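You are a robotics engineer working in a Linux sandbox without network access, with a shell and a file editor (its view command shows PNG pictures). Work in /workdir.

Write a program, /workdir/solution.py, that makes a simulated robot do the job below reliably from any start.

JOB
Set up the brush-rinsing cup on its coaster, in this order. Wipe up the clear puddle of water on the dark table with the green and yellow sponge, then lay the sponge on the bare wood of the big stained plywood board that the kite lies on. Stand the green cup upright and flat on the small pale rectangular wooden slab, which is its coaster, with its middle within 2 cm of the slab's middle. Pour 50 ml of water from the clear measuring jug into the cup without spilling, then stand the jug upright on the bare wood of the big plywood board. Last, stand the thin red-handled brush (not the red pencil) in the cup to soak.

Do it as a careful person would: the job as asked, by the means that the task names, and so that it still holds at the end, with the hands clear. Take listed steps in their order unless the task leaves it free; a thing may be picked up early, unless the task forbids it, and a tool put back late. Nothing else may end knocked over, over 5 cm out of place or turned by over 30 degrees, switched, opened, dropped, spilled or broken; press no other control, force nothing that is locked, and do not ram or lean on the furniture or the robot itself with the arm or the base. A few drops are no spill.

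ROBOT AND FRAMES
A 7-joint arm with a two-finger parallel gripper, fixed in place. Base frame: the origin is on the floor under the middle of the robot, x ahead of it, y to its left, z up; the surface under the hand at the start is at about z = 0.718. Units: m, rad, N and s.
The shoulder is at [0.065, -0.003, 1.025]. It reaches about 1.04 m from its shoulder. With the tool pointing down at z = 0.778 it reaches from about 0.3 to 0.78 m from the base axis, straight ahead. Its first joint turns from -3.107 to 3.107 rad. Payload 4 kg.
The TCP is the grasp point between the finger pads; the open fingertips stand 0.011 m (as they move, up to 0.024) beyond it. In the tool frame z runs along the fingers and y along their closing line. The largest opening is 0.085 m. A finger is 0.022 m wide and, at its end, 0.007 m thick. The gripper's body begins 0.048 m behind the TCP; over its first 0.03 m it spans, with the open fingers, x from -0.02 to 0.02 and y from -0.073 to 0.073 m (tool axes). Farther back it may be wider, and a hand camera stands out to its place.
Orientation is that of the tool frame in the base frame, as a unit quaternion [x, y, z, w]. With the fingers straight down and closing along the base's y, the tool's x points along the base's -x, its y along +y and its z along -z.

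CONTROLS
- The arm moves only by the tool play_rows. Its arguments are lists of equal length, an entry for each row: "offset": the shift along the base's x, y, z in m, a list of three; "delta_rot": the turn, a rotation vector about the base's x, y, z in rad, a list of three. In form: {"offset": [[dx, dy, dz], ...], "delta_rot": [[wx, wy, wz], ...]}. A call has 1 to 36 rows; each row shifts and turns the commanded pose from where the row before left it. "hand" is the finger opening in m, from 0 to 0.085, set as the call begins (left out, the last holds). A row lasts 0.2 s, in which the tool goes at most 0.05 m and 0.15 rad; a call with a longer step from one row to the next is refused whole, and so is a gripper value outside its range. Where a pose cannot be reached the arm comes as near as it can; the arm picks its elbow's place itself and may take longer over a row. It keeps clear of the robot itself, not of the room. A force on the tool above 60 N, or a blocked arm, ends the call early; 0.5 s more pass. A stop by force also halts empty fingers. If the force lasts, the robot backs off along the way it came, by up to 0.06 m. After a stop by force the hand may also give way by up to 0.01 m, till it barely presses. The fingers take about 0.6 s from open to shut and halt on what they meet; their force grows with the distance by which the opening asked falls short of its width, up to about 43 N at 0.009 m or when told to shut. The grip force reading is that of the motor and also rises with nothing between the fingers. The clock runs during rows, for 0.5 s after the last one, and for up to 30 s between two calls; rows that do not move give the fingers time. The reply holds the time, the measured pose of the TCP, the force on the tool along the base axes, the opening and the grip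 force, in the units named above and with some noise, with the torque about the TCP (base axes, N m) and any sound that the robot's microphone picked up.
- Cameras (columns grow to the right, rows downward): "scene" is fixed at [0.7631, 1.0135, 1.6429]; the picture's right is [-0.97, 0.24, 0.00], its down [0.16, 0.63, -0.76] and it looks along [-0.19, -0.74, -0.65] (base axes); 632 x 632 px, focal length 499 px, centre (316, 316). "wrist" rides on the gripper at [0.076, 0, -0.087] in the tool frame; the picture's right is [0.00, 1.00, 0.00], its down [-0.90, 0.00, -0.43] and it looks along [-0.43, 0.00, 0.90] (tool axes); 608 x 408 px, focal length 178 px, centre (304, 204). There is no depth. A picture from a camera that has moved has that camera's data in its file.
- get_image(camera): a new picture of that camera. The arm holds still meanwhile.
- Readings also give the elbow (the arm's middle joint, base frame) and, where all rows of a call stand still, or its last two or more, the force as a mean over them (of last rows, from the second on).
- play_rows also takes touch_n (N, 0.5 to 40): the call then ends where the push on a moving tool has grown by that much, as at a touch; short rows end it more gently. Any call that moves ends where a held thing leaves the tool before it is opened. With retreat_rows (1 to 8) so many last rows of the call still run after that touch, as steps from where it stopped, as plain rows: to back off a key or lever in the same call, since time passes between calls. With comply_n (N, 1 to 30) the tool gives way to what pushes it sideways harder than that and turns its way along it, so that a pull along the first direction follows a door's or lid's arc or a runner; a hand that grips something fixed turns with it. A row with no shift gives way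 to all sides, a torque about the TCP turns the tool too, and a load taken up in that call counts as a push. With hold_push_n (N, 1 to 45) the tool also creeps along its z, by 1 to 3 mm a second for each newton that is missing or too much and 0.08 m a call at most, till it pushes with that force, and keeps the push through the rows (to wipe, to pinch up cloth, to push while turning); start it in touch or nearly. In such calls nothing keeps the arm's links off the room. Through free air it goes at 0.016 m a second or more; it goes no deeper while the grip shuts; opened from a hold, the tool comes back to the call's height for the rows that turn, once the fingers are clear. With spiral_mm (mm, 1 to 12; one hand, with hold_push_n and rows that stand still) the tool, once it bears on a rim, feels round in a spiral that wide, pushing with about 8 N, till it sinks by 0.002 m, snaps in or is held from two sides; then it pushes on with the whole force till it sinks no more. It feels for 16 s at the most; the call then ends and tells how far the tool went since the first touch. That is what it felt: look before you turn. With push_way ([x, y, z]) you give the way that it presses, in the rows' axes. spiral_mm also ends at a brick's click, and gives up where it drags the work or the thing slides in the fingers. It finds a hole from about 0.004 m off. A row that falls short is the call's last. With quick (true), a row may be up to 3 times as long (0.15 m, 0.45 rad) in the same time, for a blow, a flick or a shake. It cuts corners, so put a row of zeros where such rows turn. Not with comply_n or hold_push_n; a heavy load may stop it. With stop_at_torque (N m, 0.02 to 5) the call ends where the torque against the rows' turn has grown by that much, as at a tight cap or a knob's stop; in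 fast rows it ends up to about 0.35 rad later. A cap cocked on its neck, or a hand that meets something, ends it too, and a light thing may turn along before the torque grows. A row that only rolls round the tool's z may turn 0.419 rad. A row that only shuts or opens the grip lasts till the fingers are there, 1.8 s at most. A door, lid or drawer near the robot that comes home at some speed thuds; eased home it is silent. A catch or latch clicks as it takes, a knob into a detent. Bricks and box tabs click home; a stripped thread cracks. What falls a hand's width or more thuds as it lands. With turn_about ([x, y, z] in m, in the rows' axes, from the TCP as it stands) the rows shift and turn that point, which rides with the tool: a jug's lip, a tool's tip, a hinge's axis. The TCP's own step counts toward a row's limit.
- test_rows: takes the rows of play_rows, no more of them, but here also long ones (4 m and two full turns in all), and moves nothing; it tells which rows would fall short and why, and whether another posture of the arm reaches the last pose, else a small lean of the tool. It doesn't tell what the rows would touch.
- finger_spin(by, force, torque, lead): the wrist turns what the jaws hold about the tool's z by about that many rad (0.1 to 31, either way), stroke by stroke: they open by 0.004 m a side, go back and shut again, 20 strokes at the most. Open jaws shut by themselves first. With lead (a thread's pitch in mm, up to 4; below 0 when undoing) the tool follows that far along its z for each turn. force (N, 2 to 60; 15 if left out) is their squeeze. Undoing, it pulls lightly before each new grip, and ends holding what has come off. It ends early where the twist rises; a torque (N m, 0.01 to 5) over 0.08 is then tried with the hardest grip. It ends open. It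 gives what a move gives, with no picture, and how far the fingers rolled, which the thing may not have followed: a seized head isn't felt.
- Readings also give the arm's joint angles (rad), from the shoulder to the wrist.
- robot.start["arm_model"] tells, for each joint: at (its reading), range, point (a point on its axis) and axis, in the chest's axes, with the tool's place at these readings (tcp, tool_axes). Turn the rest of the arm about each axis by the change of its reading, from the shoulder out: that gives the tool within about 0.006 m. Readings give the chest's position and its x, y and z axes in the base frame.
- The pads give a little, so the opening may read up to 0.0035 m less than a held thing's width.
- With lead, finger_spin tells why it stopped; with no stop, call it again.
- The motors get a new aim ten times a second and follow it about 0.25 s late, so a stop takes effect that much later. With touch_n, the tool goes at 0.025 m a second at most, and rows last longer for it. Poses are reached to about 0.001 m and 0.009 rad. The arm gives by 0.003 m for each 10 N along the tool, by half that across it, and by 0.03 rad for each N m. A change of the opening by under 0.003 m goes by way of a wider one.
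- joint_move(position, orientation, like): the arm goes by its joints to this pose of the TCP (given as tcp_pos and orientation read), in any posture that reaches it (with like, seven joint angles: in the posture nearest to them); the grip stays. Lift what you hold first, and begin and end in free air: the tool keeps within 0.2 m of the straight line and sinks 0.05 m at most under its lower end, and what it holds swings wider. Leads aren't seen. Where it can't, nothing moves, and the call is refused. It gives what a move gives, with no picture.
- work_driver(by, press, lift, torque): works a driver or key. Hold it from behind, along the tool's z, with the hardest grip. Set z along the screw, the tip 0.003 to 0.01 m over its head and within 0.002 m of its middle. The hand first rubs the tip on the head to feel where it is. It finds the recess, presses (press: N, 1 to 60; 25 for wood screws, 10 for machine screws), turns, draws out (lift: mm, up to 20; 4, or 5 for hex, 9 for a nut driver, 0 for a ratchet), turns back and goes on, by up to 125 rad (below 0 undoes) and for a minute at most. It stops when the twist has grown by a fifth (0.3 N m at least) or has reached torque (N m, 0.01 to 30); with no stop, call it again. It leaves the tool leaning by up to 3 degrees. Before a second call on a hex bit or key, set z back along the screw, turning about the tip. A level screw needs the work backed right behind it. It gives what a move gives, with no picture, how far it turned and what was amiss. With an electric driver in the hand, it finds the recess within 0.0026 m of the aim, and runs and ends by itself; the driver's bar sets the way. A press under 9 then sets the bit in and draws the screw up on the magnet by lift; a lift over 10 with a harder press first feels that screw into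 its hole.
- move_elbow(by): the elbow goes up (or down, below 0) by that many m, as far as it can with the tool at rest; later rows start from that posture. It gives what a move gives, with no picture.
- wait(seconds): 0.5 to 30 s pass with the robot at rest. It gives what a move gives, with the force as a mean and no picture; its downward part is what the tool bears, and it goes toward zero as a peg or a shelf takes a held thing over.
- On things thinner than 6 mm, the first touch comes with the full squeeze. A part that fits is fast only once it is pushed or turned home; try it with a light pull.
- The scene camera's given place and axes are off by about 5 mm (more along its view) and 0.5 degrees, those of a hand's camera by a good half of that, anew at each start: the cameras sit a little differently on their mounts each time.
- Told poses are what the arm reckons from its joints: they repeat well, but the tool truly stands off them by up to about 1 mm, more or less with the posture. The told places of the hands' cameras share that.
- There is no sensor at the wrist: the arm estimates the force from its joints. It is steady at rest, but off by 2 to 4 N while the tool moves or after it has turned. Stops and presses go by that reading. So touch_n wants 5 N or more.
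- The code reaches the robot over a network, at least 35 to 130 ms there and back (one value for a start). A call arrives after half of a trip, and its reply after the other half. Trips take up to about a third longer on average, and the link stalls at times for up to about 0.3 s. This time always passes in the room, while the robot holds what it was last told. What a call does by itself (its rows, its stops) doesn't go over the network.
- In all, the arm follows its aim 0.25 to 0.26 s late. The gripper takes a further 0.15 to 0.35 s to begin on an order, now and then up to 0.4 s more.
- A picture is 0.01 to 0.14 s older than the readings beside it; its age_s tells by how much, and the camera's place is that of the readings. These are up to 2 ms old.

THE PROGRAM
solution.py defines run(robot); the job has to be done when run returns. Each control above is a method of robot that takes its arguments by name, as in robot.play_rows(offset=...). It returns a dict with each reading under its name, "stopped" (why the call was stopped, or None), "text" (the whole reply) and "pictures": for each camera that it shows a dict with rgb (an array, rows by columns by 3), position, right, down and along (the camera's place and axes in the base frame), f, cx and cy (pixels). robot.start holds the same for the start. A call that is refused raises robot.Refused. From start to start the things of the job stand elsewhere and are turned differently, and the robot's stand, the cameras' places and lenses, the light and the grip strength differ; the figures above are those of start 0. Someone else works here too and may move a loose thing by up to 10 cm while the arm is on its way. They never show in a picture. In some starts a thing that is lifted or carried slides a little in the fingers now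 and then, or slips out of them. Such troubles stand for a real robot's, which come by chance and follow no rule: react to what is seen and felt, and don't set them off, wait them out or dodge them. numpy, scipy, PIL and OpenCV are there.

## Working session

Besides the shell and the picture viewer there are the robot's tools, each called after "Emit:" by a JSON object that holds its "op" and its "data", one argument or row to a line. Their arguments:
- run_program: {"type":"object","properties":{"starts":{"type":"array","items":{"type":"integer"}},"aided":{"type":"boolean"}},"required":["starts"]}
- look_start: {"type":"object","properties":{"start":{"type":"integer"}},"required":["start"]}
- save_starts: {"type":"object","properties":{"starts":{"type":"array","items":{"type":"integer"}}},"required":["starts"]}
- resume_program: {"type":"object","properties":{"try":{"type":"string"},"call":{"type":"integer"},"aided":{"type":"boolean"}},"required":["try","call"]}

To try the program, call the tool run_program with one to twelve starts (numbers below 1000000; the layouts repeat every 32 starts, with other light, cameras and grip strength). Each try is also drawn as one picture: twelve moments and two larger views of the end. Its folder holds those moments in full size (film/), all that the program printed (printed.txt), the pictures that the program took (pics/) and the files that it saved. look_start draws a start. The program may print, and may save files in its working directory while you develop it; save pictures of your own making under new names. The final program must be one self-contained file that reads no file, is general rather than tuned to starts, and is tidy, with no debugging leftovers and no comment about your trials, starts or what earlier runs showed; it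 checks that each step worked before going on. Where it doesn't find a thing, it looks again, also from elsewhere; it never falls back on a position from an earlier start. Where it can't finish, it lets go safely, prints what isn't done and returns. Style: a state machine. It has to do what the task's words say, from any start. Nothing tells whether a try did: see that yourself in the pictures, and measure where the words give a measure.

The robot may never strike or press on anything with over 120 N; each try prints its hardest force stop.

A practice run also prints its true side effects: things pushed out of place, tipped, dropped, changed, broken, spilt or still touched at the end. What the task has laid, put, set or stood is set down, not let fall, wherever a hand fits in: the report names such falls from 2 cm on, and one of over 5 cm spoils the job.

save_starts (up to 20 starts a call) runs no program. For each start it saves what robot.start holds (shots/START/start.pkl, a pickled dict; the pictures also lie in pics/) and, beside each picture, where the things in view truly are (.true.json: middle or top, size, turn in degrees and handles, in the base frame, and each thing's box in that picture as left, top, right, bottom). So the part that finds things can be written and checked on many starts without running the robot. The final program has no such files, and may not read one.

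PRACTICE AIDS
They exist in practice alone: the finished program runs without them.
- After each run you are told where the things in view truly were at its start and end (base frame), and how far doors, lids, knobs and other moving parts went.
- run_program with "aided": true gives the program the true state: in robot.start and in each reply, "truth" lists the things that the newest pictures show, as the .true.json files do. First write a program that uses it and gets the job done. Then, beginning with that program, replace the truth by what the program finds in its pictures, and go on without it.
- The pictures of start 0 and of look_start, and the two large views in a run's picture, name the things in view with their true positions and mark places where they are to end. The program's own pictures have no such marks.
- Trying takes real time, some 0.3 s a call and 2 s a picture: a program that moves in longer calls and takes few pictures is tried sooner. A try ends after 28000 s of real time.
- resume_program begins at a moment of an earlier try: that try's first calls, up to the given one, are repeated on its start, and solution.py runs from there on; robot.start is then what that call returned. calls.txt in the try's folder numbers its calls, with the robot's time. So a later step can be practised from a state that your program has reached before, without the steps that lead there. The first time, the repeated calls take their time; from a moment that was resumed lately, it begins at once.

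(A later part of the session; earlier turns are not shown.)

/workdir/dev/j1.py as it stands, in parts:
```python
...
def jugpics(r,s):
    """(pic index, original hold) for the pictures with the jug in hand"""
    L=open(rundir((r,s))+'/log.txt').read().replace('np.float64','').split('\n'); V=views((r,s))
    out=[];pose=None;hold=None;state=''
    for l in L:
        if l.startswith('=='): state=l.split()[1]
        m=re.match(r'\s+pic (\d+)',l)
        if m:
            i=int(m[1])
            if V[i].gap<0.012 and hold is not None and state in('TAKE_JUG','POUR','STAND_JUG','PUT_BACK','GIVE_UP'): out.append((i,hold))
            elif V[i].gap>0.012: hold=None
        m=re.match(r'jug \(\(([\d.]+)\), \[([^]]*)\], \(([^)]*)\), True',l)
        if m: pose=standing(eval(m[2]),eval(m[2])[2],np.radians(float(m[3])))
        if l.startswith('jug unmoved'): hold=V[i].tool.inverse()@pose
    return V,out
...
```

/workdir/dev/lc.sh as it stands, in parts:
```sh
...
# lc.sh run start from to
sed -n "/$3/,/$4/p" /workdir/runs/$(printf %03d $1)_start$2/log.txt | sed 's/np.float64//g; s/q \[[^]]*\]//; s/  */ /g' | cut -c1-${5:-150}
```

```bash
cd /workdir/dev; cat parts/30_things.py
```

```text
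# ---------------------------------------------------------------- things

def box(length, width, height):
    """The corners of a box that stands on its origin."""
    return np.array([[x, y, z] for x in (-0.5, 0.5) for y in (-0.5, 0.5) for z in (0, 1)]
                    ) * [length, width, height]


def patch(xs, ys, z):
    return np.array([[x, y, z] for x in xs for y in ys], float)


def box_surface(length, width, height):
    xs, ys = (np.linspace(-d / 2, d / 2, int(d / 0.008) + 2) for d in (length, width))
    return np.vstack([patch(xs, ys, z) for z in np.arange(height, 0, -0.015)])


def rectangle(length, width, z):
    """Points along the edges of a level rectangle."""
    xs, ys = (np.linspace(-d / 2, d / 2, int(d / 0.005) + 2) for d in (length, width))
    return np.vstack([patch(xs, ys[[0, -1]], z), patch(xs[[0, -1]], ys, z)])


def vessel_surface(foot_radius, rim_radius, height):
    rings = np.linspace((foot_radius, 0), (rim_radius, height), int(height / 0.012) + 1)
    return np.vstack([circle(radius, z, 32) for radius, z in rings])


def best_of(scored, least=-np.inf):
    """Of (score, item) pairs, the item with the highest score; None if none is above the least."""
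    DBG("best of", [round(float(s), 2) for s in sorted(s for s, _ in scored)[-1:]]) if least > 0 else None
    return max([(least, None), *scored], key=lambda pair: pair[0])[1]


def best_rectangle(grid, evidence, length, width):
    """The pose at which a rectangle has the most evidence inside and the least round it."""
    border = 0.012
    half = int((np.hypot(length, width) / 2 + border) / grid.step) + 2
    x, y = np.mgrid[-half:half + 1, -half:half + 1] * grid.step
    scored = []
    for yaw in np.radians(np.arange(-90, 90, 6)):
        beyond = np.maximum(np.abs(x * np.cos(yaw) + y * np.sin(yaw)) - length / 2,
                            np.abs(y * np.cos(yaw) - x * np.sin(yaw)) - width / 2)
        inside, around = beyond <= 0, (beyond > 0) & (beyond < border)
        score = cv2.filter2D(evidence, -1, inside / inside.sum() - around / around.sum(),
                             borderType=cv2.BORDER_REPLICATE)
        scored.append((score.max(), standing(grid.peak(score), TABLE_Z, yaw)))
    return best_of(scored)


class Thing:
    """A thing of the job, with its convex shape and points all over its surface."""

    name, shape, surface = "", None, None
    SLIDES, REACHES = [0.01, 0.01, 0, 0, 0, 0.15], (8, 5, 3, 2)
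    RASTER = 0.004

    def __init__(self, slab=None):
        self.pose, self.slab = None, slab

    def body(self):
        return self.pose(self.shape)

    def middle(self):
        return self.body().mean(0)

    def edge(self, view):
        raise NotImplementedError

    def curve(self, view, pose):
        return silhouette(view, pose, self.shape)

    def slides(self, views, pose):
        """How far a guess may be off, in the ways that these views can tell."""
        return self.SLIDES

    def resting(self, spot, yaw=0.0):
        """Its pose where it rests at a spot: on the slab, or else on the table."""
        on_slab = self.slab and self.slab.pose and self.slab.distance(spot) < 0
        return standing(spot, TABLE_Z + (Slab.HEIGHT if on_slab else 0), yaw)

    def fit(self, views, pose):
        """The pose tuned to these views, and how well the best of them agrees."""
        shares = np.array([view.covers(pose(self.curve(view, pose))) for view in views])
        views = [view for view, share in zip(views, shares) if share > 0.3]
        if not views:
            return pose, 0.0
        pose, agreement = fit_pose([self.edge(view) for view in views],
                                   [self.curve(view, pose) for view in views],
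                                   pose, self.slides(views, pose), self.REACHES)
        return pose, np.max(agreement / np.maximum(shares[shares > 0.3], 0.8))

    def area(self, anywhere):
        if anywhere or self.pose is None:
            return Grid(AREA_LOW, AREA_HIGH, self.RASTER)
        return Grid.around(self.middle(), 0.22, self.RASTER)

    def guess(self, views, grid):
        """Roughly the pose within the grid that suits these views best."""
        raise NotImplementedError

    def looks_right(self, views, pose):
        """Whether what lies within its outline there is like this thing."""
        raise NotImplementedError

    def search(self, views, anywhere=False, least_agreement=0.55):
        """Its pose as these views show it, or None. As a rule it is sought near its last place."""
        fits = [self.fit(views, self.guess(views, self.area(anywhere)))]
        if self.pose is not None:
            fits.append(self.fit(views, self.resting(self.pose.p, self.pose.yaw)))
            if fits[1][1] > fits[0][1] - 0.03:
                fits.reverse()
        DBG(self.name, *[(round(a, 2), p.p.round(4).tolist(), round(np.degrees(p.yaw), 1), bool(self.looks_right(views, p))) for p, a in fits])
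        return next((pose for pose, agreement in fits
                     if agreement > least_agreement and self.looks_right(views, pose)), None)

    def seems_unmoved(self, view):
        """Whether as much of its outline as this view covers is where it was."""
        curve = self.curve(view, self.pose)
        pose, (agreement,) = fit_pose([self.edge(view)], [curve], self.pose,
                                      [0.004, 0.004, 0.001, 0, 0, 0.02], (8, 5, 3))
        DBG(self.name, "unmoved", round(agreement / max(view.covers(pose(curve)), 0.01), 2), round(view.covers(pose(curve)), 2), round(1e3 * apart(pose.p, self.pose.p), 1))
        return agreement >= 0.5 * view.covers(pose(curve)) and apart(pose.p, self.pose.p) < 0.007

    def in_hand(self, view, tool, pose):
        """Its pose in the fingers, given that without any slip; None where it has left them."""
        raise NotImplementedError


class Slab(Thing):
    name = "slab"
    LENGTH, WIDTH, HEIGHT = 0.16, 0.11, 0.009
    shape, surface = box(LENGTH, WIDTH, HEIGHT), box_surface(LENGTH, WIDTH, HEIGHT)

    def edge(self, view):
        return Edge(view, view.rgb[..., 0], 10)

    def guess(self, views, grid):
        passed, shown = votes(views, is_pale_wood, grid.points(TABLE_Z + self.HEIGHT))
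        return best_rectangle(grid, (passed + 0.05) / (shown + 0.1), self.LENGTH, self.WIDTH)

    def looks_right(self, views, pose):
        inner, outer = (pose(rectangle(self.LENGTH + d, self.WIDTH + d, self.HEIGHT))
                        for d in (-0.016, 0.03))
        return share_of(views, is_table, inner) < 0.15 and share_of(views, is_pale_wood, outer) < 0.2

    def distance(self, points):
        """How far these points lie outside its edges, seen from above."""
        local = (np.asarray(points)[..., :2] - self.pose.p[:2]) @ self.pose.R[:2, :2]
        return (np.abs(local) - [self.LENGTH / 2, self.WIDTH / 2]).max(-1)


class Sponge(Thing):
    name = "sponge"
    LENGTH, WIDTH, HEIGHT = 0.097, 0.065, 0.03
    shape = (box(LENGTH - 0.02, WIDTH - 0.02, HEIGHT)[:, None] + circle(0.01, 0, 16)).reshape(-1, 3)
    surface = box_surface(LENGTH, WIDTH, HEIGHT)
    REACHES = (12, 8, 5, 3)

    def edge(self, view):
        return Edge(view, np.clip(sponginess(view.rgb), 0.2, 0.6), 0.04)

    def guess(self, views, grid):
        passed, shown = votes(views, is_sponge, grid.points(TABLE_Z + 0.7 * self.HEIGHT))
        pose = best_rectangle(grid, passed / (shown + 0.1), self.LENGTH, self.WIDTH)
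        return self.resting(pose.p, pose.yaw)

    def looks_right(self, views, pose):
        return share_of(views, lambda rgb: sponginess(rgb) > 0.25, pose(self.surface)) > 0.6

    def in_hand(self, view, tool, pose):
        """The fingers squeeze it out of shape, so only its colour counts."""
        return pose if self.looks_right([view], pose) else None


class Cup(Thing):
    name = "cup"
    RADIUS, FOOT, HEIGHT = 0.0393, 0.032, 0.0847
    BORE, TAPER, FLOOR = 0.0308, 0.074, 0.003
    shape = np.vstack([circle(RADIUS, HEIGHT), circle(FOOT, 0.002)])
    surface = vessel_surface(FOOT, RADIUS, HEIGHT)
    SLIDES, REACHES = [0.01, 0.01, 0, 0, 0, 0], (16, 8, 4, 2)
    PLAY = [0.004, 0.001, 0.004, 0.005, 0.2, 0.005]
    RASTER = 0.003

    def edge(self, view):
        return Edge(view, tealness(view.rgb), 5)

    def guess(self, views, grid):
        """At the rim's height, its mouth is the widest round within the teal."""
        passed, shown = votes(views, is_teal, grid.points(TABLE_Z + self.HEIGHT + 0.004))
        teal = morph(passed > 0.5 * shown, cv2.MORPH_CLOSE, 2)
        for largest in blobs(teal, 1)[:1]:
            teal = grid.inside(cv2.convexHull(grid.places(largest).astype(np.float32))[:, 0])
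        return self.resting(grid.peak(blur(ndimage.distance_transform_edt(teal), 1.0)))

    def looks_right(self, views, pose):
        return share_of(views, is_teal, pose(self.surface)) > 0.25

    def in_hand(self, view, tool, pose):
        """It can slide and swing between the pads, so its outline is sought from several starts."""
        edge, hold, fits = self.edge(view), tool.inverse() @ pose, []
        for swing, slide in itertools.product((0, 0.17, -0.17), (0, 0.011, 0.022, 0.033)):
            moved = tool.nudged([0, 0, slide, 0, swing, 0])
            for reaches in (12, 8), (5, 3, 2):
                curve = hold(self.curve(view, moved @ hold))
                moved, (agreement,) = fit_pose([edge], [curve], moved, self.PLAY, reaches)
            fits.append((agreement / max(view.covers(moved(curve)), 0.35), moved @ hold))
        return best_of(fits, 0.45)

    def content(self, view):
        """The millilitres of water in it, read from the water line on its far wall."""
        def water_line(height):
            return view.project(self.pose(circle(self.BORE + self.TAPER * height, height)))

        fits = []
        for start in np.arange(0.012, 0.08, 0.008):
            mouth = view.on_level(water_line(start), self.pose.p[2] + self.HEIGHT) - self.pose.p
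            visible = np.hypot(mouth[:, 0], mouth[:, 1]) < 0.031
            if visible.mean() > 0.12:
                edge = Edge(view, -paleness(view.rgb), 0.05, usable=visible)
                (rise,), (agreement,) = fit_outlines([edge], lambda s: [water_line(start + s[0])],
                                                     [0.02], (3, 2, 2))
                fits.append((agreement / visible.mean() - 10 * abs(rise), start + rise))
        DBG("level", np.round(sorted(fits)[-3:], 4).tolist())
        if not fits or max(fits)[0] < 0.6:
            raise Trouble("the water line in the cup is not to be seen")
        low, high = self.BORE + self.TAPER * np.array([self.FLOOR, max(fits)[1]])
        return 1e6 * np.pi * (high ** 3 - low ** 3) / (3 * self.TAPER)


class Jug(Thing):
    """Its x points to the spout; the handle is on the other side."""

    name = "jug"
    RADIUS, FOOT, HEIGHT = 0.0588, 0.052, 0.1446
    RIM = circle(RADIUS + np.interp(np.abs(wrap(np.radians(np.arange(0, 360, 3)))),
                                    np.radians([0, 4, 8, 12, 16, 22, 28, 44]),
                                    [0.0113, 0.0109, 0.009, 0.0069, 0.0048, 0.0023, 0.0009, 0]),
                 HEIGHT, 120)
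    HANDLE = np.vstack([patch(np.linspace(-0.068, -0.097, 5), [-0.006, 0.006], 0.13)]
                       + [patch([-0.097], [-0.006, 0.006], z) for z in np.arange(0.04, 0.13, 0.01)])
    LIP, WATER_EDGE = RIM[0], (0.048, 0.018)
    REACHES, RASTER = (4, 3, 2), 0.002
    shape = np.vstack([RIM, circle(FOOT, 0.0)])
    surface = np.vstack([vessel_surface(FOOT, RADIUS, HEIGHT), LIP, HANDLE * [1.05, 1.8, 1]])

    def edge(self, view):
        return Edge(view, sheen(view.rgb), 0.005, line=True)

    def curve(self, view, pose):
        return self.RIM

    def slides(self, views, pose):
        spout = pose(self.RIM[range(-6, 7)])
        return self.SLIDES if any(view.covers(spout) > 0.9 for view in views) else Cup.SLIDES

    def guess(self, views, grid):
        """Its rim and the edge of its water are two pale rings, one above the other."""
        def lines(points):
            return sum(sample(ridge, view.project(points)) for view, ridge in zip(views, ridges))

        def rings(radius, height, width):
            ring = np.exp(-((np.hypot(*np.mgrid[-34:35, -34:35]) * grid.step - radius) / width) ** 2)
            return cv2.filter2D(lines(grid.points(TABLE_Z + height)), -1, ring,
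                                borderType=cv2.BORDER_CONSTANT).clip(0)

        def likeness(pose):
            beside = [pose.shifted(pose.R @ [0, y, 0]) for y in (-0.028, 0, 0.028)]
            veil = 0
            for view in views:
                rgb, seen = view.colours([side(self.HANDLE) for side in beside])
                left, handle, right = paleness(rgb)
                clear = seen.all(0) & is_veiled(rgb[1]) & (rgb[1].mean(-1) < 190)
                veil += np.mean(np.clip(handle - (left + right) / 2, 0, 0.1) * clear)
            return lines(pose(self.RIM)).sum() + 3 * veil

        ridges = [pale_lines(view) for view in views]
        spot = grid.peak(rings(self.RADIUS, self.HEIGHT, 0.002) * rings(*self.WATER_EDGE, 0.003))
        return max((self.resting(spot, yaw) for yaw in np.radians(np.arange(0, 360, 4))), key=likeness)

    def looks_right(self, views, pose):
        radius, height = self.WATER_EDGE
        rings = pose([circle(radius + wider, height) for wider in (-0.002, 0, 0.002)])
        marks = [(sample(pale_lines(view), view.project(rings)).max(0) > 0.008)[view.colours(rings[1])[1]]
                 for view in views]
        return sum(m.sum() for m in marks) > 0.55 * sum(len(m) for m in marks)

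    def in_hand(self, view, tool, pose):
        """Tries the ways it can swing and slide: its outline veils the ground, its rim glints."""
        def likeness(moved, outline):
            uv = view.project(moved(outline))
            out, shown = 2.5 * normals(uv), view.shows(uv)
            veil = np.clip((sample(pale, uv - out) - sample(pale, uv + out)) / 0.08, -0.3, 1)
            uv = view.project(moved(self.RIM * [0.985, 0.985, 1]))
            lengths = np.linalg.norm(uv - np.roll(uv, 1, 0), axis=1) * view.shows(uv)
            return (veil @ shown / (shown.sum() + 3)
                    + 2 * sample(glints, uv) @ lengths / (lengths.sum() + 20))

        pale, layer = blur(paleness(view.rgb), 1.0), sheen(view.rgb)
        glints = np.clip((blur(layer, 0.8) - blur(layer, 2.5)) / 0.05, 0, 1)
        glints = cv2.dilate(glints * cv2.erode(view.open, disc(3)), disc(2))
        glints = blur(glints, 1.0) - blur(glints, 8.0)
        hold, scored = tool.inverse() @ pose, []
        for swing, slide in itertools.product(np.radians(range(-30, 31, 2)), np.arange(0, 0.04, 0.002)):
            moves = [tool.nudged([0, 0, slide, 0, swing, twist]) @ hold
                     for twist in np.radians([0, 1.5, -1.5, 3, -3])]
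            outline = silhouette(view, moves[0], self.shape, 160)
            scored += [(likeness(moved, outline) - 0.3 * abs(swing) - 4 * slide, moved)
                       for moved in moves]
        return best_of(scored, 0.5)


class Brush(Thing):
    """Its origin is the tip of the bristles, and its x points out of them."""

    name = "brush"
    LENGTH, HEAD, THICKNESS = 0.173, 0.038, 0.007
    shape = box(LENGTH, 0.013, THICKNESS) - [LENGTH / 2, 0, THICKNESS / 2]
    surface = patch(np.linspace(-LENGTH, 0, 24), [0], 0)
    BRISTLES = patch(np.linspace(-0.015, -0.005, 5), [-0.003, 0, 0.003], 0)
    FERRULE = patch(np.linspace(-0.033, -0.025, 4), [-0.003, 0, 0.003], 0)
    SHAFT = patch(np.linspace(-0.09, -0.042, 12), [-0.001, 0.001], 0)
    RASTER = 0.0015

    def search(self, views, anywhere=False, least_agreement=0.5):
        """Looks for a red stick with a metal ferrule and pale bristles, which no pencil has."""
        grid = self.area(anywhere)
        level = TABLE_Z + self.THICKNESS / 2
        passed, shown = votes(views, is_red, grid.points(level))
        scored = []
        for blob in blobs(morph(passed > 0.4 * shown, cv2.MORPH_CLOSE, 3), 120):
            places = grid.places(blob)
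            middle = places.mean(0)
            axes = np.linalg.svd(places - middle, full_matrices=False)[2]
            along, across = axes @ (places - middle).T
            if not 0.07 < np.ptp(along) < 0.15 or across.std() > 0.004:
                continue
            for way, end in (axes[0], along.max()), (-axes[0], -along.min()):
                pose = standing(middle + (end + self.HEAD) * way, level, bearing(way))
                score = (share_of(views, is_bristle, pose(self.BRISTLES))
                         * share_of(views, lambda rgb: paleness(rgb) > -0.3, pose(self.FERRULE)))
                DBG("brush", round(score, 2), round(np.ptp(along), 3), pose.p.round(4))
                scored.append((score, pose))
        return best_of(scored, least_agreement)

    def seems_unmoved(self, view):
        DBG("brush unmoved", share_of([view], is_red, self.pose(self.SHAFT)), share_of([view], is_red, self.pose(self.FERRULE)))
        return (share_of([view], is_red, self.pose(self.SHAFT)) > 0.5
                and share_of([view], is_red, self.pose(self.FERRULE)) < 0.5)

    def in_hand(self, view, tool, pose):
        """The end of the red shows how far it has slid, and its width how far it has swung."""
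        xs, ys = np.arange(-0.095, 0.01, 0.0005), np.arange(-0.009, 0.009, 0.0001)
        red = redness(view.colours(pose(patch(xs, ys, 0)).reshape(len(xs), -1, 3))[0])
        shaft = ndimage.gaussian_filter(red, (2, 10)).max(1)
        if shaft[:30].mean() < 25:
            return None
        end = 30 + np.argmax(shaft[30:] < 0.5 * shaft[:30].mean())
        slope = ndimage.gaussian_filter1d(red[:end].mean(0), 4, order=1)
        farther = self.THICKNESS / max(ys[slope.argmin()] - ys[slope.argmax()], 0.004)
        neck = pose([xs[end], 0, 0])
        if abs(farther - 1) > 0.12:
            neck = view.pose.p + farther * (neck - view.pose.p)
        along = unit(neck - pose(pose.inverse()(tool(PAD_CORNER)) * [1, 0, 0]))
        across = unit(pose.R[:, 1] - (pose.R[:, 1] @ along) * along)
        DBG("brush in hand", round(xs[end] + self.HEAD, 4), round(farther, 2), round(shaft[:30].mean()))
        return Pose(neck + self.HEAD * along, np.c_[along, across, np.cross(along, across)])

    def stands_in(self, cup, views):
        """Whether every view shows its handle leaning out of the cup, in one and the same way."""
        def likeness(yaw, lean):
            up = np.sin(lean) * heading(yaw) + np.cos(lean) * UP
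            rest = cup.pose.p + cup.HEIGHT * UP + 0.0335 * heading(yaw)
            shaft = rest + np.linspace(0.005, 0.06, 12)[:, None] * up
            return min(sample(red, view.project(shaft)).mean() for view, red in zip(views, reds))

        reds = [morph(is_red(v.rgb), cv2.MORPH_DILATE, 2).astype(np.float32) for v in views]
        best = max(likeness(yaw, lean) for yaw in np.radians(np.arange(0, 360, 3))
                   for lean in np.radians(np.arange(6, 42, 4)))
        DBG("brush stands", best)
        return best > 0.7


def find_water(views, grid, least_area):
    """The wet patches of the table, largest first. Water looks pale from every side; gloss not."""
    veil, light, tint = np.full((3, *grid.x.shape), np.inf)
    table = 0
    for view in views:
        rgb, seen = view.colours(grid.points(TABLE_Z))
        rgb, seen = blur(rgb, 1.0), ndimage.minimum_filter(seen, 5)
        wood = seen & is_table(rgb)
        table = table + 2.0 * wood - seen
        if wood.any():
            for least, measure in (veil, paleness), (light, brightness), (tint, sponginess):
                layer = measure(rgb)
                np.minimum(least, layer - np.median(layer[wood]), out=least, where=seen)
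    wet = (np.abs(veil - 0.28) < 0.16) & (np.abs(light - 0.2) < 0.35) & (tint < 0.04)
    wet = morph(wet, cv2.MORPH_OPEN, 1)
    patches = []
    for blob in blobs(wet, least_area / grid.step ** 2):
        around = morph(blob, cv2.MORPH_DILATE, 0.012 / grid.step) & ~wet & np.isfinite(veil)
        if around.any() and np.mean(table[around] >= 0) > 0.7:
            patches.append(grid.places(ndimage.binary_fill_holes(blob)))
    return patches


class Ground:
    """Where the table and the big board are bare."""

    def __init__(self):
        self.grid = Grid(AREA_LOW, AREA_HIGH, 0.003)
        self.table, self.board = np.zeros((2, *self.grid.x.shape), bool)

    def map_table(self, views, unblocked_views, puddle):
        """What the things of the job stand on counts as table."""
        points = self.grid.points(TABLE_Z)
        passed, shown = votes(unblocked_views, is_table, points)
        bare = (passed >= 0.5 * shown) & (votes(views, is_table, points)[1] > 0)
        bare |= cKDTree(puddle).query(points[..., :2], distance_upper_bound=0.01)[0] < 0.01
        self.table = blur(bare, 1.5) > 0.5

    def map_board(self, view):
        """Notes the bare plywood as far as this view covers it; specks of stain don't count."""
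        rgb, seen = view.colours(self.grid.points(BOARD_Z))
        seen &= self.grid.distance_to(view.pose.p) < 1.3 * (view.pose.p[2] - BOARD_Z)
        bare = np.where(seen, is_plywood(rgb), self.board)
        bare = morph(morph(bare, cv2.MORPH_OPEN, 1), cv2.MORPH_CLOSE, 2)
        bare &= ~(seen & (rgb.min(-1) > 170) & ~is_plywood(rgb))
        areas = blobs(morph(bare, cv2.MORPH_OPEN, 5), 0.03 / self.grid.step ** 2)
        if areas:
            self.board = areas[0]

    def is_on_board(self, thing):
        board = ndimage.binary_fill_holes(self.board)
        foot = thing.surface[thing.surface[:, 2] < 0.02]
        return self.grid.read(board, thing.pose(foot)).mean() > 0.9

    def board_spot(self, taken):
        """The middle of the roomiest bare wood near the robot, clear of (place, radius) pairs."""
        bare = self.board.copy()
        for place, radius in taken:
            bare &= self.grid.distance_to(place) > radius
        room = ndimage.distance_transform_edt(np.pad(bare, 1))[1:-1, 1:-1] * self.grid.step
        if room.max() < 0.05:
            raise Trouble("no bare wood is free on the big board")
        reach = self.grid.distance_to([0, 0])
        roomiest = self.grid.peak(room - 0.08 * reach)
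        return self.grid.peak(np.minimum(room, 0.08) - 0.06 * reach
                              - (self.grid.distance_to(roomiest) > 0.02))


def fit_mount(views, things):
    """How the hand camera sits on its mount: the step that makes its views of things agree."""
    pairs = [(view, k, thing.curve(view, thing.pose))
             for view in views for k, thing in enumerate(things)]
    pairs = [(view, k, curve) for view, k, curve in pairs if view.covers(things[k].pose(curve)) > 0.5]

    def pixels(step):
        for view in views:
            view.pose = view.told.nudged(step[:6])
        poses = [thing.pose.nudged(s) for thing, s in zip(things, step[6:].reshape(-1, 6))]
        return [view.project(poses[k](curve)) for view, k, curve in pairs]

    step, agreement = fit_outlines([things[k].edge(view) for view, k, _ in pairs], pixels,
                                   MOUNT_SPREAD + sum((thing.SLIDES for thing in things), []),
                                   (12, 8, 5, 3, 2))
    pixels(step)
    DBG("mount", np.round(step[:6] * 1000, 2), agreement.round(2))
    return step[:6]
```

```bash
cd /workdir; for s in 35 36 37 38 39 40 41; do echo start $s; grep "CONTENT\|jug in hand" runs/022_start$s/log.txt | sed 's/np.float64//g' | tr '\n' ';' | sed 's/jug in hand/J/g; s/CONTENT/\n  C/g' | cut -c1-200; echo; done
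```

```text
start 35
J [-0.0, -0.0, 0.0] [0.0, 0.0, -1.5] ;J [0.0, 0.0, 2.0] [-0.0, -0.0, 0.0] ;J [0.0, -0.0, 2.0] [-0.0, -0.0, 0.0] ;
  C 63.6 poured 0.0 after None;J [0.0, -0.0, 4.0] [-0.0, 2.0, -1.5] SHIFTED;
  C 77.4 poured 13.7 after 70.0;J [0.0, -0.0, 4.0] [0.0, 2.0, -1.5] ;
  C 93.1 poured 29.4 after 70.39;J [0.0, -0.0, 10.0] [-0.0, 2.0, -1.5] SHIFTED;
  C 110.1 poured 46.5 after 71.76;J [-0.0, -0.0, 12.0] [0.0, 2.0, -1.5] ;
  C 110.1 poured 46.5 after 71.99;J [-0.0, 0.0, 12.0] [0.0, 2.0, -1.5] ;
  C 115.0 poured 51.3 after 72.22;J [-0.0, 0.0, 12.0] [-0.0, 2.0, 0.0] ;

start 36
J [-0.0, -0.0, 0.0] [0.0, 0.0, -0.0] ;J [0.0, 0.0, 0.0] [-0.0, 0.0, 0.0] ;J [0.0, -0.0, 0.0] [-0.0, -0.0, 0.0] ;
  C 61.8 poured 0.0 after None;J [0.0, 0.0, -0.0] [0.0, 0.0, 0.0] ;
  C 83.7 poured 21.9 after 70.0;J [0.0, -0.0, -0.0] [0.0, -0.0, 0.0] ;
  C 98.2 poured 36.4 after 71.3;J [-0.0, 0.0, -0.0] [-0.0, -0.0, 0.0] ;
  C 109.3 poured 47.5 after 72.21;J [-0.0, 0.0, 0.0] [0.0, 0.0, 0.0] ;

start 37
J [-0.0, 0.0, 0.0] [-0.0, -4.0, 0.0] SHIFTED;J [0.0, 0.0, -0.0] [-0.0, -2.0, 0.0] ;J [-0.0, 0.0, -0.0] [0.0, -2.0, 0.0] ;
  C 64.3 poured 0.0 after None;J [0.0, -0.0, 0.0] [0.0, -2.0, -0.0] ;
  C 71.7 poured 7.3 after 70.0;J [-0.0, 0.0, -0.0] [-0.0, -2.0, -0.0] ;
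  C 88.8 poured 24.4 after 71.41;J [0.0, 0.0, 0.0] [0.0, -2.0, -0.0] ;
  C 105.8 poured 41.4 after 72.77;J [0.0, 0.0, 0.0] [-0.0, -2.0, 0.0] ;
  C 112.4 poured 48.0 after 73.28;J [-0.0, -0.0, 2.0] [-0.0, -2.0, -0.0] ;

start 38
J [-0.0, -0.0, 2.0] [0.0, -0.0, -0.0] ;J [-0.0, 0.0, 2.0] [-0.0, -0.0, -0.0] ;J [-0.0, -0.0, 2.0] [0.0, 0.0, -0.0] ;
  C 64.7 poured 0.0 after None;J [0.0, 0.0, 2.0] [0.0, -0.0, -0.0] ;
  C 90.2 poured 25.5 after 70.0;J [-0.0, -0.0, 2.0] [-0.0, 0.0, -0.0] ;
  C 111.5 poured 46.9 after 71.47;J [0.0, -0.0, 4.0] [-0.0, 0.0, 0.0] ;

start 39
J [-0.0, 0.0, 0.0] [-0.0, 0.0, -0.0] ;J [-0.0, 0.0, 2.0] [-0.0, -0.0, -1.5] ;J [0.0, 0.0, 2.0] [0.0, 0.0, -1.5] ;
  C 62.1 poured 0.0 after None;J [0.0, 0.0, 8.0] [-0.0, 2.0, -1.5] SHIFTED;
  C 84.8 poured 22.7 after 70.0;J [0.0, -0.0, 12.0] [-0.0, 2.0, -1.5] ;
  C 89.9 poured 27.8 after 70.21;J [-0.0, -0.0, 12.0] [-0.0, 2.0, -1.5] ;
  C 98.8 poured 36.7 after 71.35;J [0.0, -0.0, 12.0] [-0.0, 2.0, -1.5] ;
  C 106.3 poured 44.2 after 71.87;J [-0.0, -0.0, 12.0] [-0.0, 2.0, -1.5] ;
  C 113.2 poured 51.1 after 72.04;J [0.0, 0.0, 12.0] [0.0, 2.0, 0.0] ;

start 40
J [-0.0, 0.0, 0.0] [-0.0, 0.0, -0.0] ;J [-0.0, 0.0, -0.0] [0.0, 0.0, 0.0] ;J [0.0, 0.0, -0.0] [0.0, -0.0, -0.0] ;
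  C 62.0 poured 0.0 after None;J [-0.0, 0.0, 0.0] [0.0, -0.0, -0.0] ;
  C 87.4 poured 25.4 after 70.0;J [0.0, 0.0, -0.0] [0.0, -0.0, 0.0] ;
  C 104.2 poured 42.2 after 71.38;J [0.0, 0.0, -0.0] [0.0, 0.0, 0.0] ;
  C 111.4 poured 49.5 after 71.9;J [-0.0, 0.0, -0.0] [-0.0, -0.0, 1.5] ;

start 41
J [0.0, 0.0, 0.0] [0.0, -0.0, 1.5] ;J [0.0, -0.0, 2.0] [-0.0, -2.0, 0.0] ;J [0.0, 0.0, 8.0] [0.0, 2.0, 1.5] SHIFTED;
  C 63.1 poured 0.0 after None;J [0.0, 0.0, 12.0] [-0.0, 2.0, -0.0] ;
  C 85.5 poured 22.5 after 70.0;J [0.0, 0.0, 18.0] [0.0, 2.0, 0.0] SHIFTED;
  C 103.3 poured 40.3 after 71.44;J [0.0, -0.0, 18.0] [-0.0, 2.0, 0.0] ;
  C 121.7 poured 58.6 after 72.08;J [0.0, -0.0, 22.0] [0.0, -0.0, -0.0] SHIFTED;
```

```bash
cd /workdir/dev; cat ed.py; cat mock.py | head -120; cat build.sh
```

```text
def sub(f,a,b,n=1):
    s=open('/workdir/dev/parts/'+f).read(); assert s.count(a)>=1,(f,a); open('/workdir/dev/parts/'+f,'w').write(s.replace(a,b) if n==0 else s.replace(a,b,n))
def cut(f,a,b,new):
    s=open('/workdir/dev/parts/'+f).read(); i=s.index(a); j=s.index(b,i) if b else len(s); open('/workdir/dev/parts/'+f,'w').write(s[:i]+new+s[j:])
"""Planning test: true places instead of vision, my own kinematics instead of the robot."""
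from common import *
import sol,sys,time,io,contextlib
from sol import *
sol.DBG=lambda *a:0; sol.DBG_READING=lambda *a:0; sol.DBG_PIC=lambda *a:0
class Refused(Exception): pass
class Robot:
    Refused=Refused
    def __init__(s,d):
        s.start=d; s.K=Kinematics(d); s.K.low-=.08; s.K.high+=.08
        s.q=np.array(d['joint angles']); s.pose=s.K.forward(s.q)[0]; s.gap=.085; s.t=0; s.short=0
        s.start=dict(d,**s.read())
    def read(s,stopped=None):
        return {'t':s.t,'tcp_pos':s.pose.p,'orientation':Rotation.from_matrix(s.pose.R).as_quat(),'joint angles':s.q,'finger_gap':s.gap,'finger_force':5,'stopped':stopped,'text':stopped or ''}
    def play_rows(s,offset,delta_rot,hand=None,touch_n=None):
        assert len(offset)<=36
        if hand is not None: s.gap=hand
        for o,r in zip(offset,delta_rot):
            if np.linalg.norm(o)>.05 or np.linalg.norm(r)>.15: raise Refused('row too long')
            p=Pose(s.pose.p+o,turn(r)@s.pose.R); q=s.K.solve(p,s.q); s.t+=.2
            if q is None: return s.read('fell short')
            s.pose,s.q=p,q; s.job.watch()
        s.t+=.6
        return s.read()
    def joint_move(s,position,orientation,like):
        s.pose=Pose(position,Rotation.from_quat(orientation).as_matrix()); s.q=np.array(like); s.t+=3; return s.read()
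    def wait(s,seconds): s.t+=seconds; return s.read()
class J(Job):
    def setup(s,t,seed):
        rng=np.random.default_rng(seed); R=np.radians
        by=t['plywood work board'].get('top',t['plywood work board'].get('centre'))[1]; s.by=by
        g=lambda n:(np.array(t[n]['centre']),R(t[n]['yaw']))
        c,y=g('dye sample board'); s.slab.pose=standing(c,TABLE_Z,y+R(90))
        c,y=g('rinse cup'); s.cup.pose=standing(c,TABLE_Z)
        k=np.array(t['sponge']['corners'])[:,:2]; c=t['sponge']['centre']; y=bearing(max(k[0]+k[1]-k[2]-k[3],k[0]+k[3]-k[1]-k[2],key=np.linalg.norm)); s.sponge.pose=standing(c,TABLE_Z,y)
        c,y=g('measuring jug'); s.jug.pose=standing(c-.016*heading(y),TABLE_Z,y+np.pi)
        c,y=g('glue brush'); s.brush.pose=standing(c+.0865*heading(y),TABLE_Z+.0035,y)
        s.pud=np.load('puddle.npy')+[0,by]
        G=s.ground.grid
        s.ground.table=(G.x>.195)&((G.x<.585)|(G.y>by+.45))&(G.y>by-.3)&(G.y<by+.68)&~((G.x>.44)&(G.y<by+.01))&(G.x<.72)
        s.ground.board=(G.x>.625)&(G.x<.8)&(G.y>by-.1)&(G.y<by+.32)&(G.distance_to([.713,by+.113])>.014)&(G.distance_to([.725,by-.035])>.01)
        s.moved=''
        if seed:
            th=s.things[seed%5]; old=th.pose; s.moved=th.name
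            for _ in range(200):
                th.pose=Pose(old.p+rng.uniform(.05,.1)*heading(rng.uniform(0,7)),turn(rng.uniform(-.4,.4)*UP*(th is not s.cup))@old.R)
                P=th.pose(th.surface)
                if s.hand.obstacles(th).query(P)[0].min()>.01 and P[:,0].min()>.2 and P[:,0].max()<.65 and cKDTree(s.pud).query(P[:,:2])[0].min()>.005: break
            else: th.pose=old
        s.arm.robot.job=s; s.least=(1,''); s.trace=[]
        def look():
            v=s.arm.foresee(s.arm.pose); v.told=v.pose; v.open=np.zeros_like(v.open); v.open[2:-2,2:-2]=1; v.hide_fingers(s.arm.gap); s.arm.newest=v; return v
        s.arm.look=look
        h=s.hand
        h.check_hold=lambda view=None:None
        def touch(goal,leeway=0): s.arm.move([goal]); return 0.
        h.touch_down=touch
        so=h.shut_on
        h.shut_on=lambda th,o,gaps: so(th,max(o,(gaps[0]+gaps[1])/2) if th is not s.sponge else o,gaps)
        s.ground.map_board=lambda v:None
        s.slab.looks_right=lambda *a:True; Thing.seems_unmoved=Brush.seems_unmoved=lambda *a:True; s.brush.stands_in=lambda *a:True
        s.cup.fit=lambda v,p:(p,1.); s.cup.content=lambda v:65+max(0,np.degrees(s.dosing.tilt or 0)-69)*12.5
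    def watch(s):
        h=s.hand; r=h.room([s.arm.robot.pose],h.spheres(s.arm.gap,h.held,h.hold) if h.held in (s.jug,) else hand_spheres(s.arm.gap)[[7,8,16,17,18,19,20,21,22,23,24]],h.obstacles(s.slab))[0]
        s.least=min(s.least,(round(float(r),3),s.trace[-1] if s.trace else ''))
    def survey(s): s.puddle=s.pud; list(s.lookouts()); return s.next_state()
    def sight(s,thing,*views,**k): return max(v.covers(thing.body()) for v in views)>.6
    def notice_moves(s,v): pass
    def water_left(s):
        sol.find_water=lambda *a:[]
        return Job.water_left(s)
for st in State:
    n=st.name.lower()
    if hasattr(J,n):
        def mk(f,n):
            def w(s): s.trace.append(n); return f(s)
            return w
        setattr(J,n,mk(getattr(J,n),n))
def one(a):
    s,seed=a; d,t=load(s); j=J(Robot(d)); j.setup(t,seed); o=io.StringIO(); t0=time.time()
    with contextlib.redirect_stdout(o): j.run()
    L=[l for l in dict.fromkeys(o.getvalue().splitlines()) if not l.startswith(('Poured','The job is done'))]; L=[l[10:] if l[0]=='C' else 'FAIL' for l in L]
    return s,seed,j.moved,[x for x in j.trace if x in('turn_jug','shift_brush')],j.least,round(time.time()-t0),L
if __name__=='__main__':
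    import multiprocessing as mp
    jobs=eval(sys.argv[1]); n=0; T=0; tj=sb=0
    for r in mp.Pool(2).imap(one,jobs):
        n+=1; T=max(T,r[5]); tj+='turn_jug' in r[3]; sb+='shift_brush' in r[3]
        if r[-1] or r[4][0]<.002 or len(r[3])>len(set(r[3])): print(*r,flush=True)
    print(n,'runs; longest',T,'turn',tj,'shift',sb)
#!/bin/bash
cd /workdir/dev; cat parts/*.py > sol.py
```

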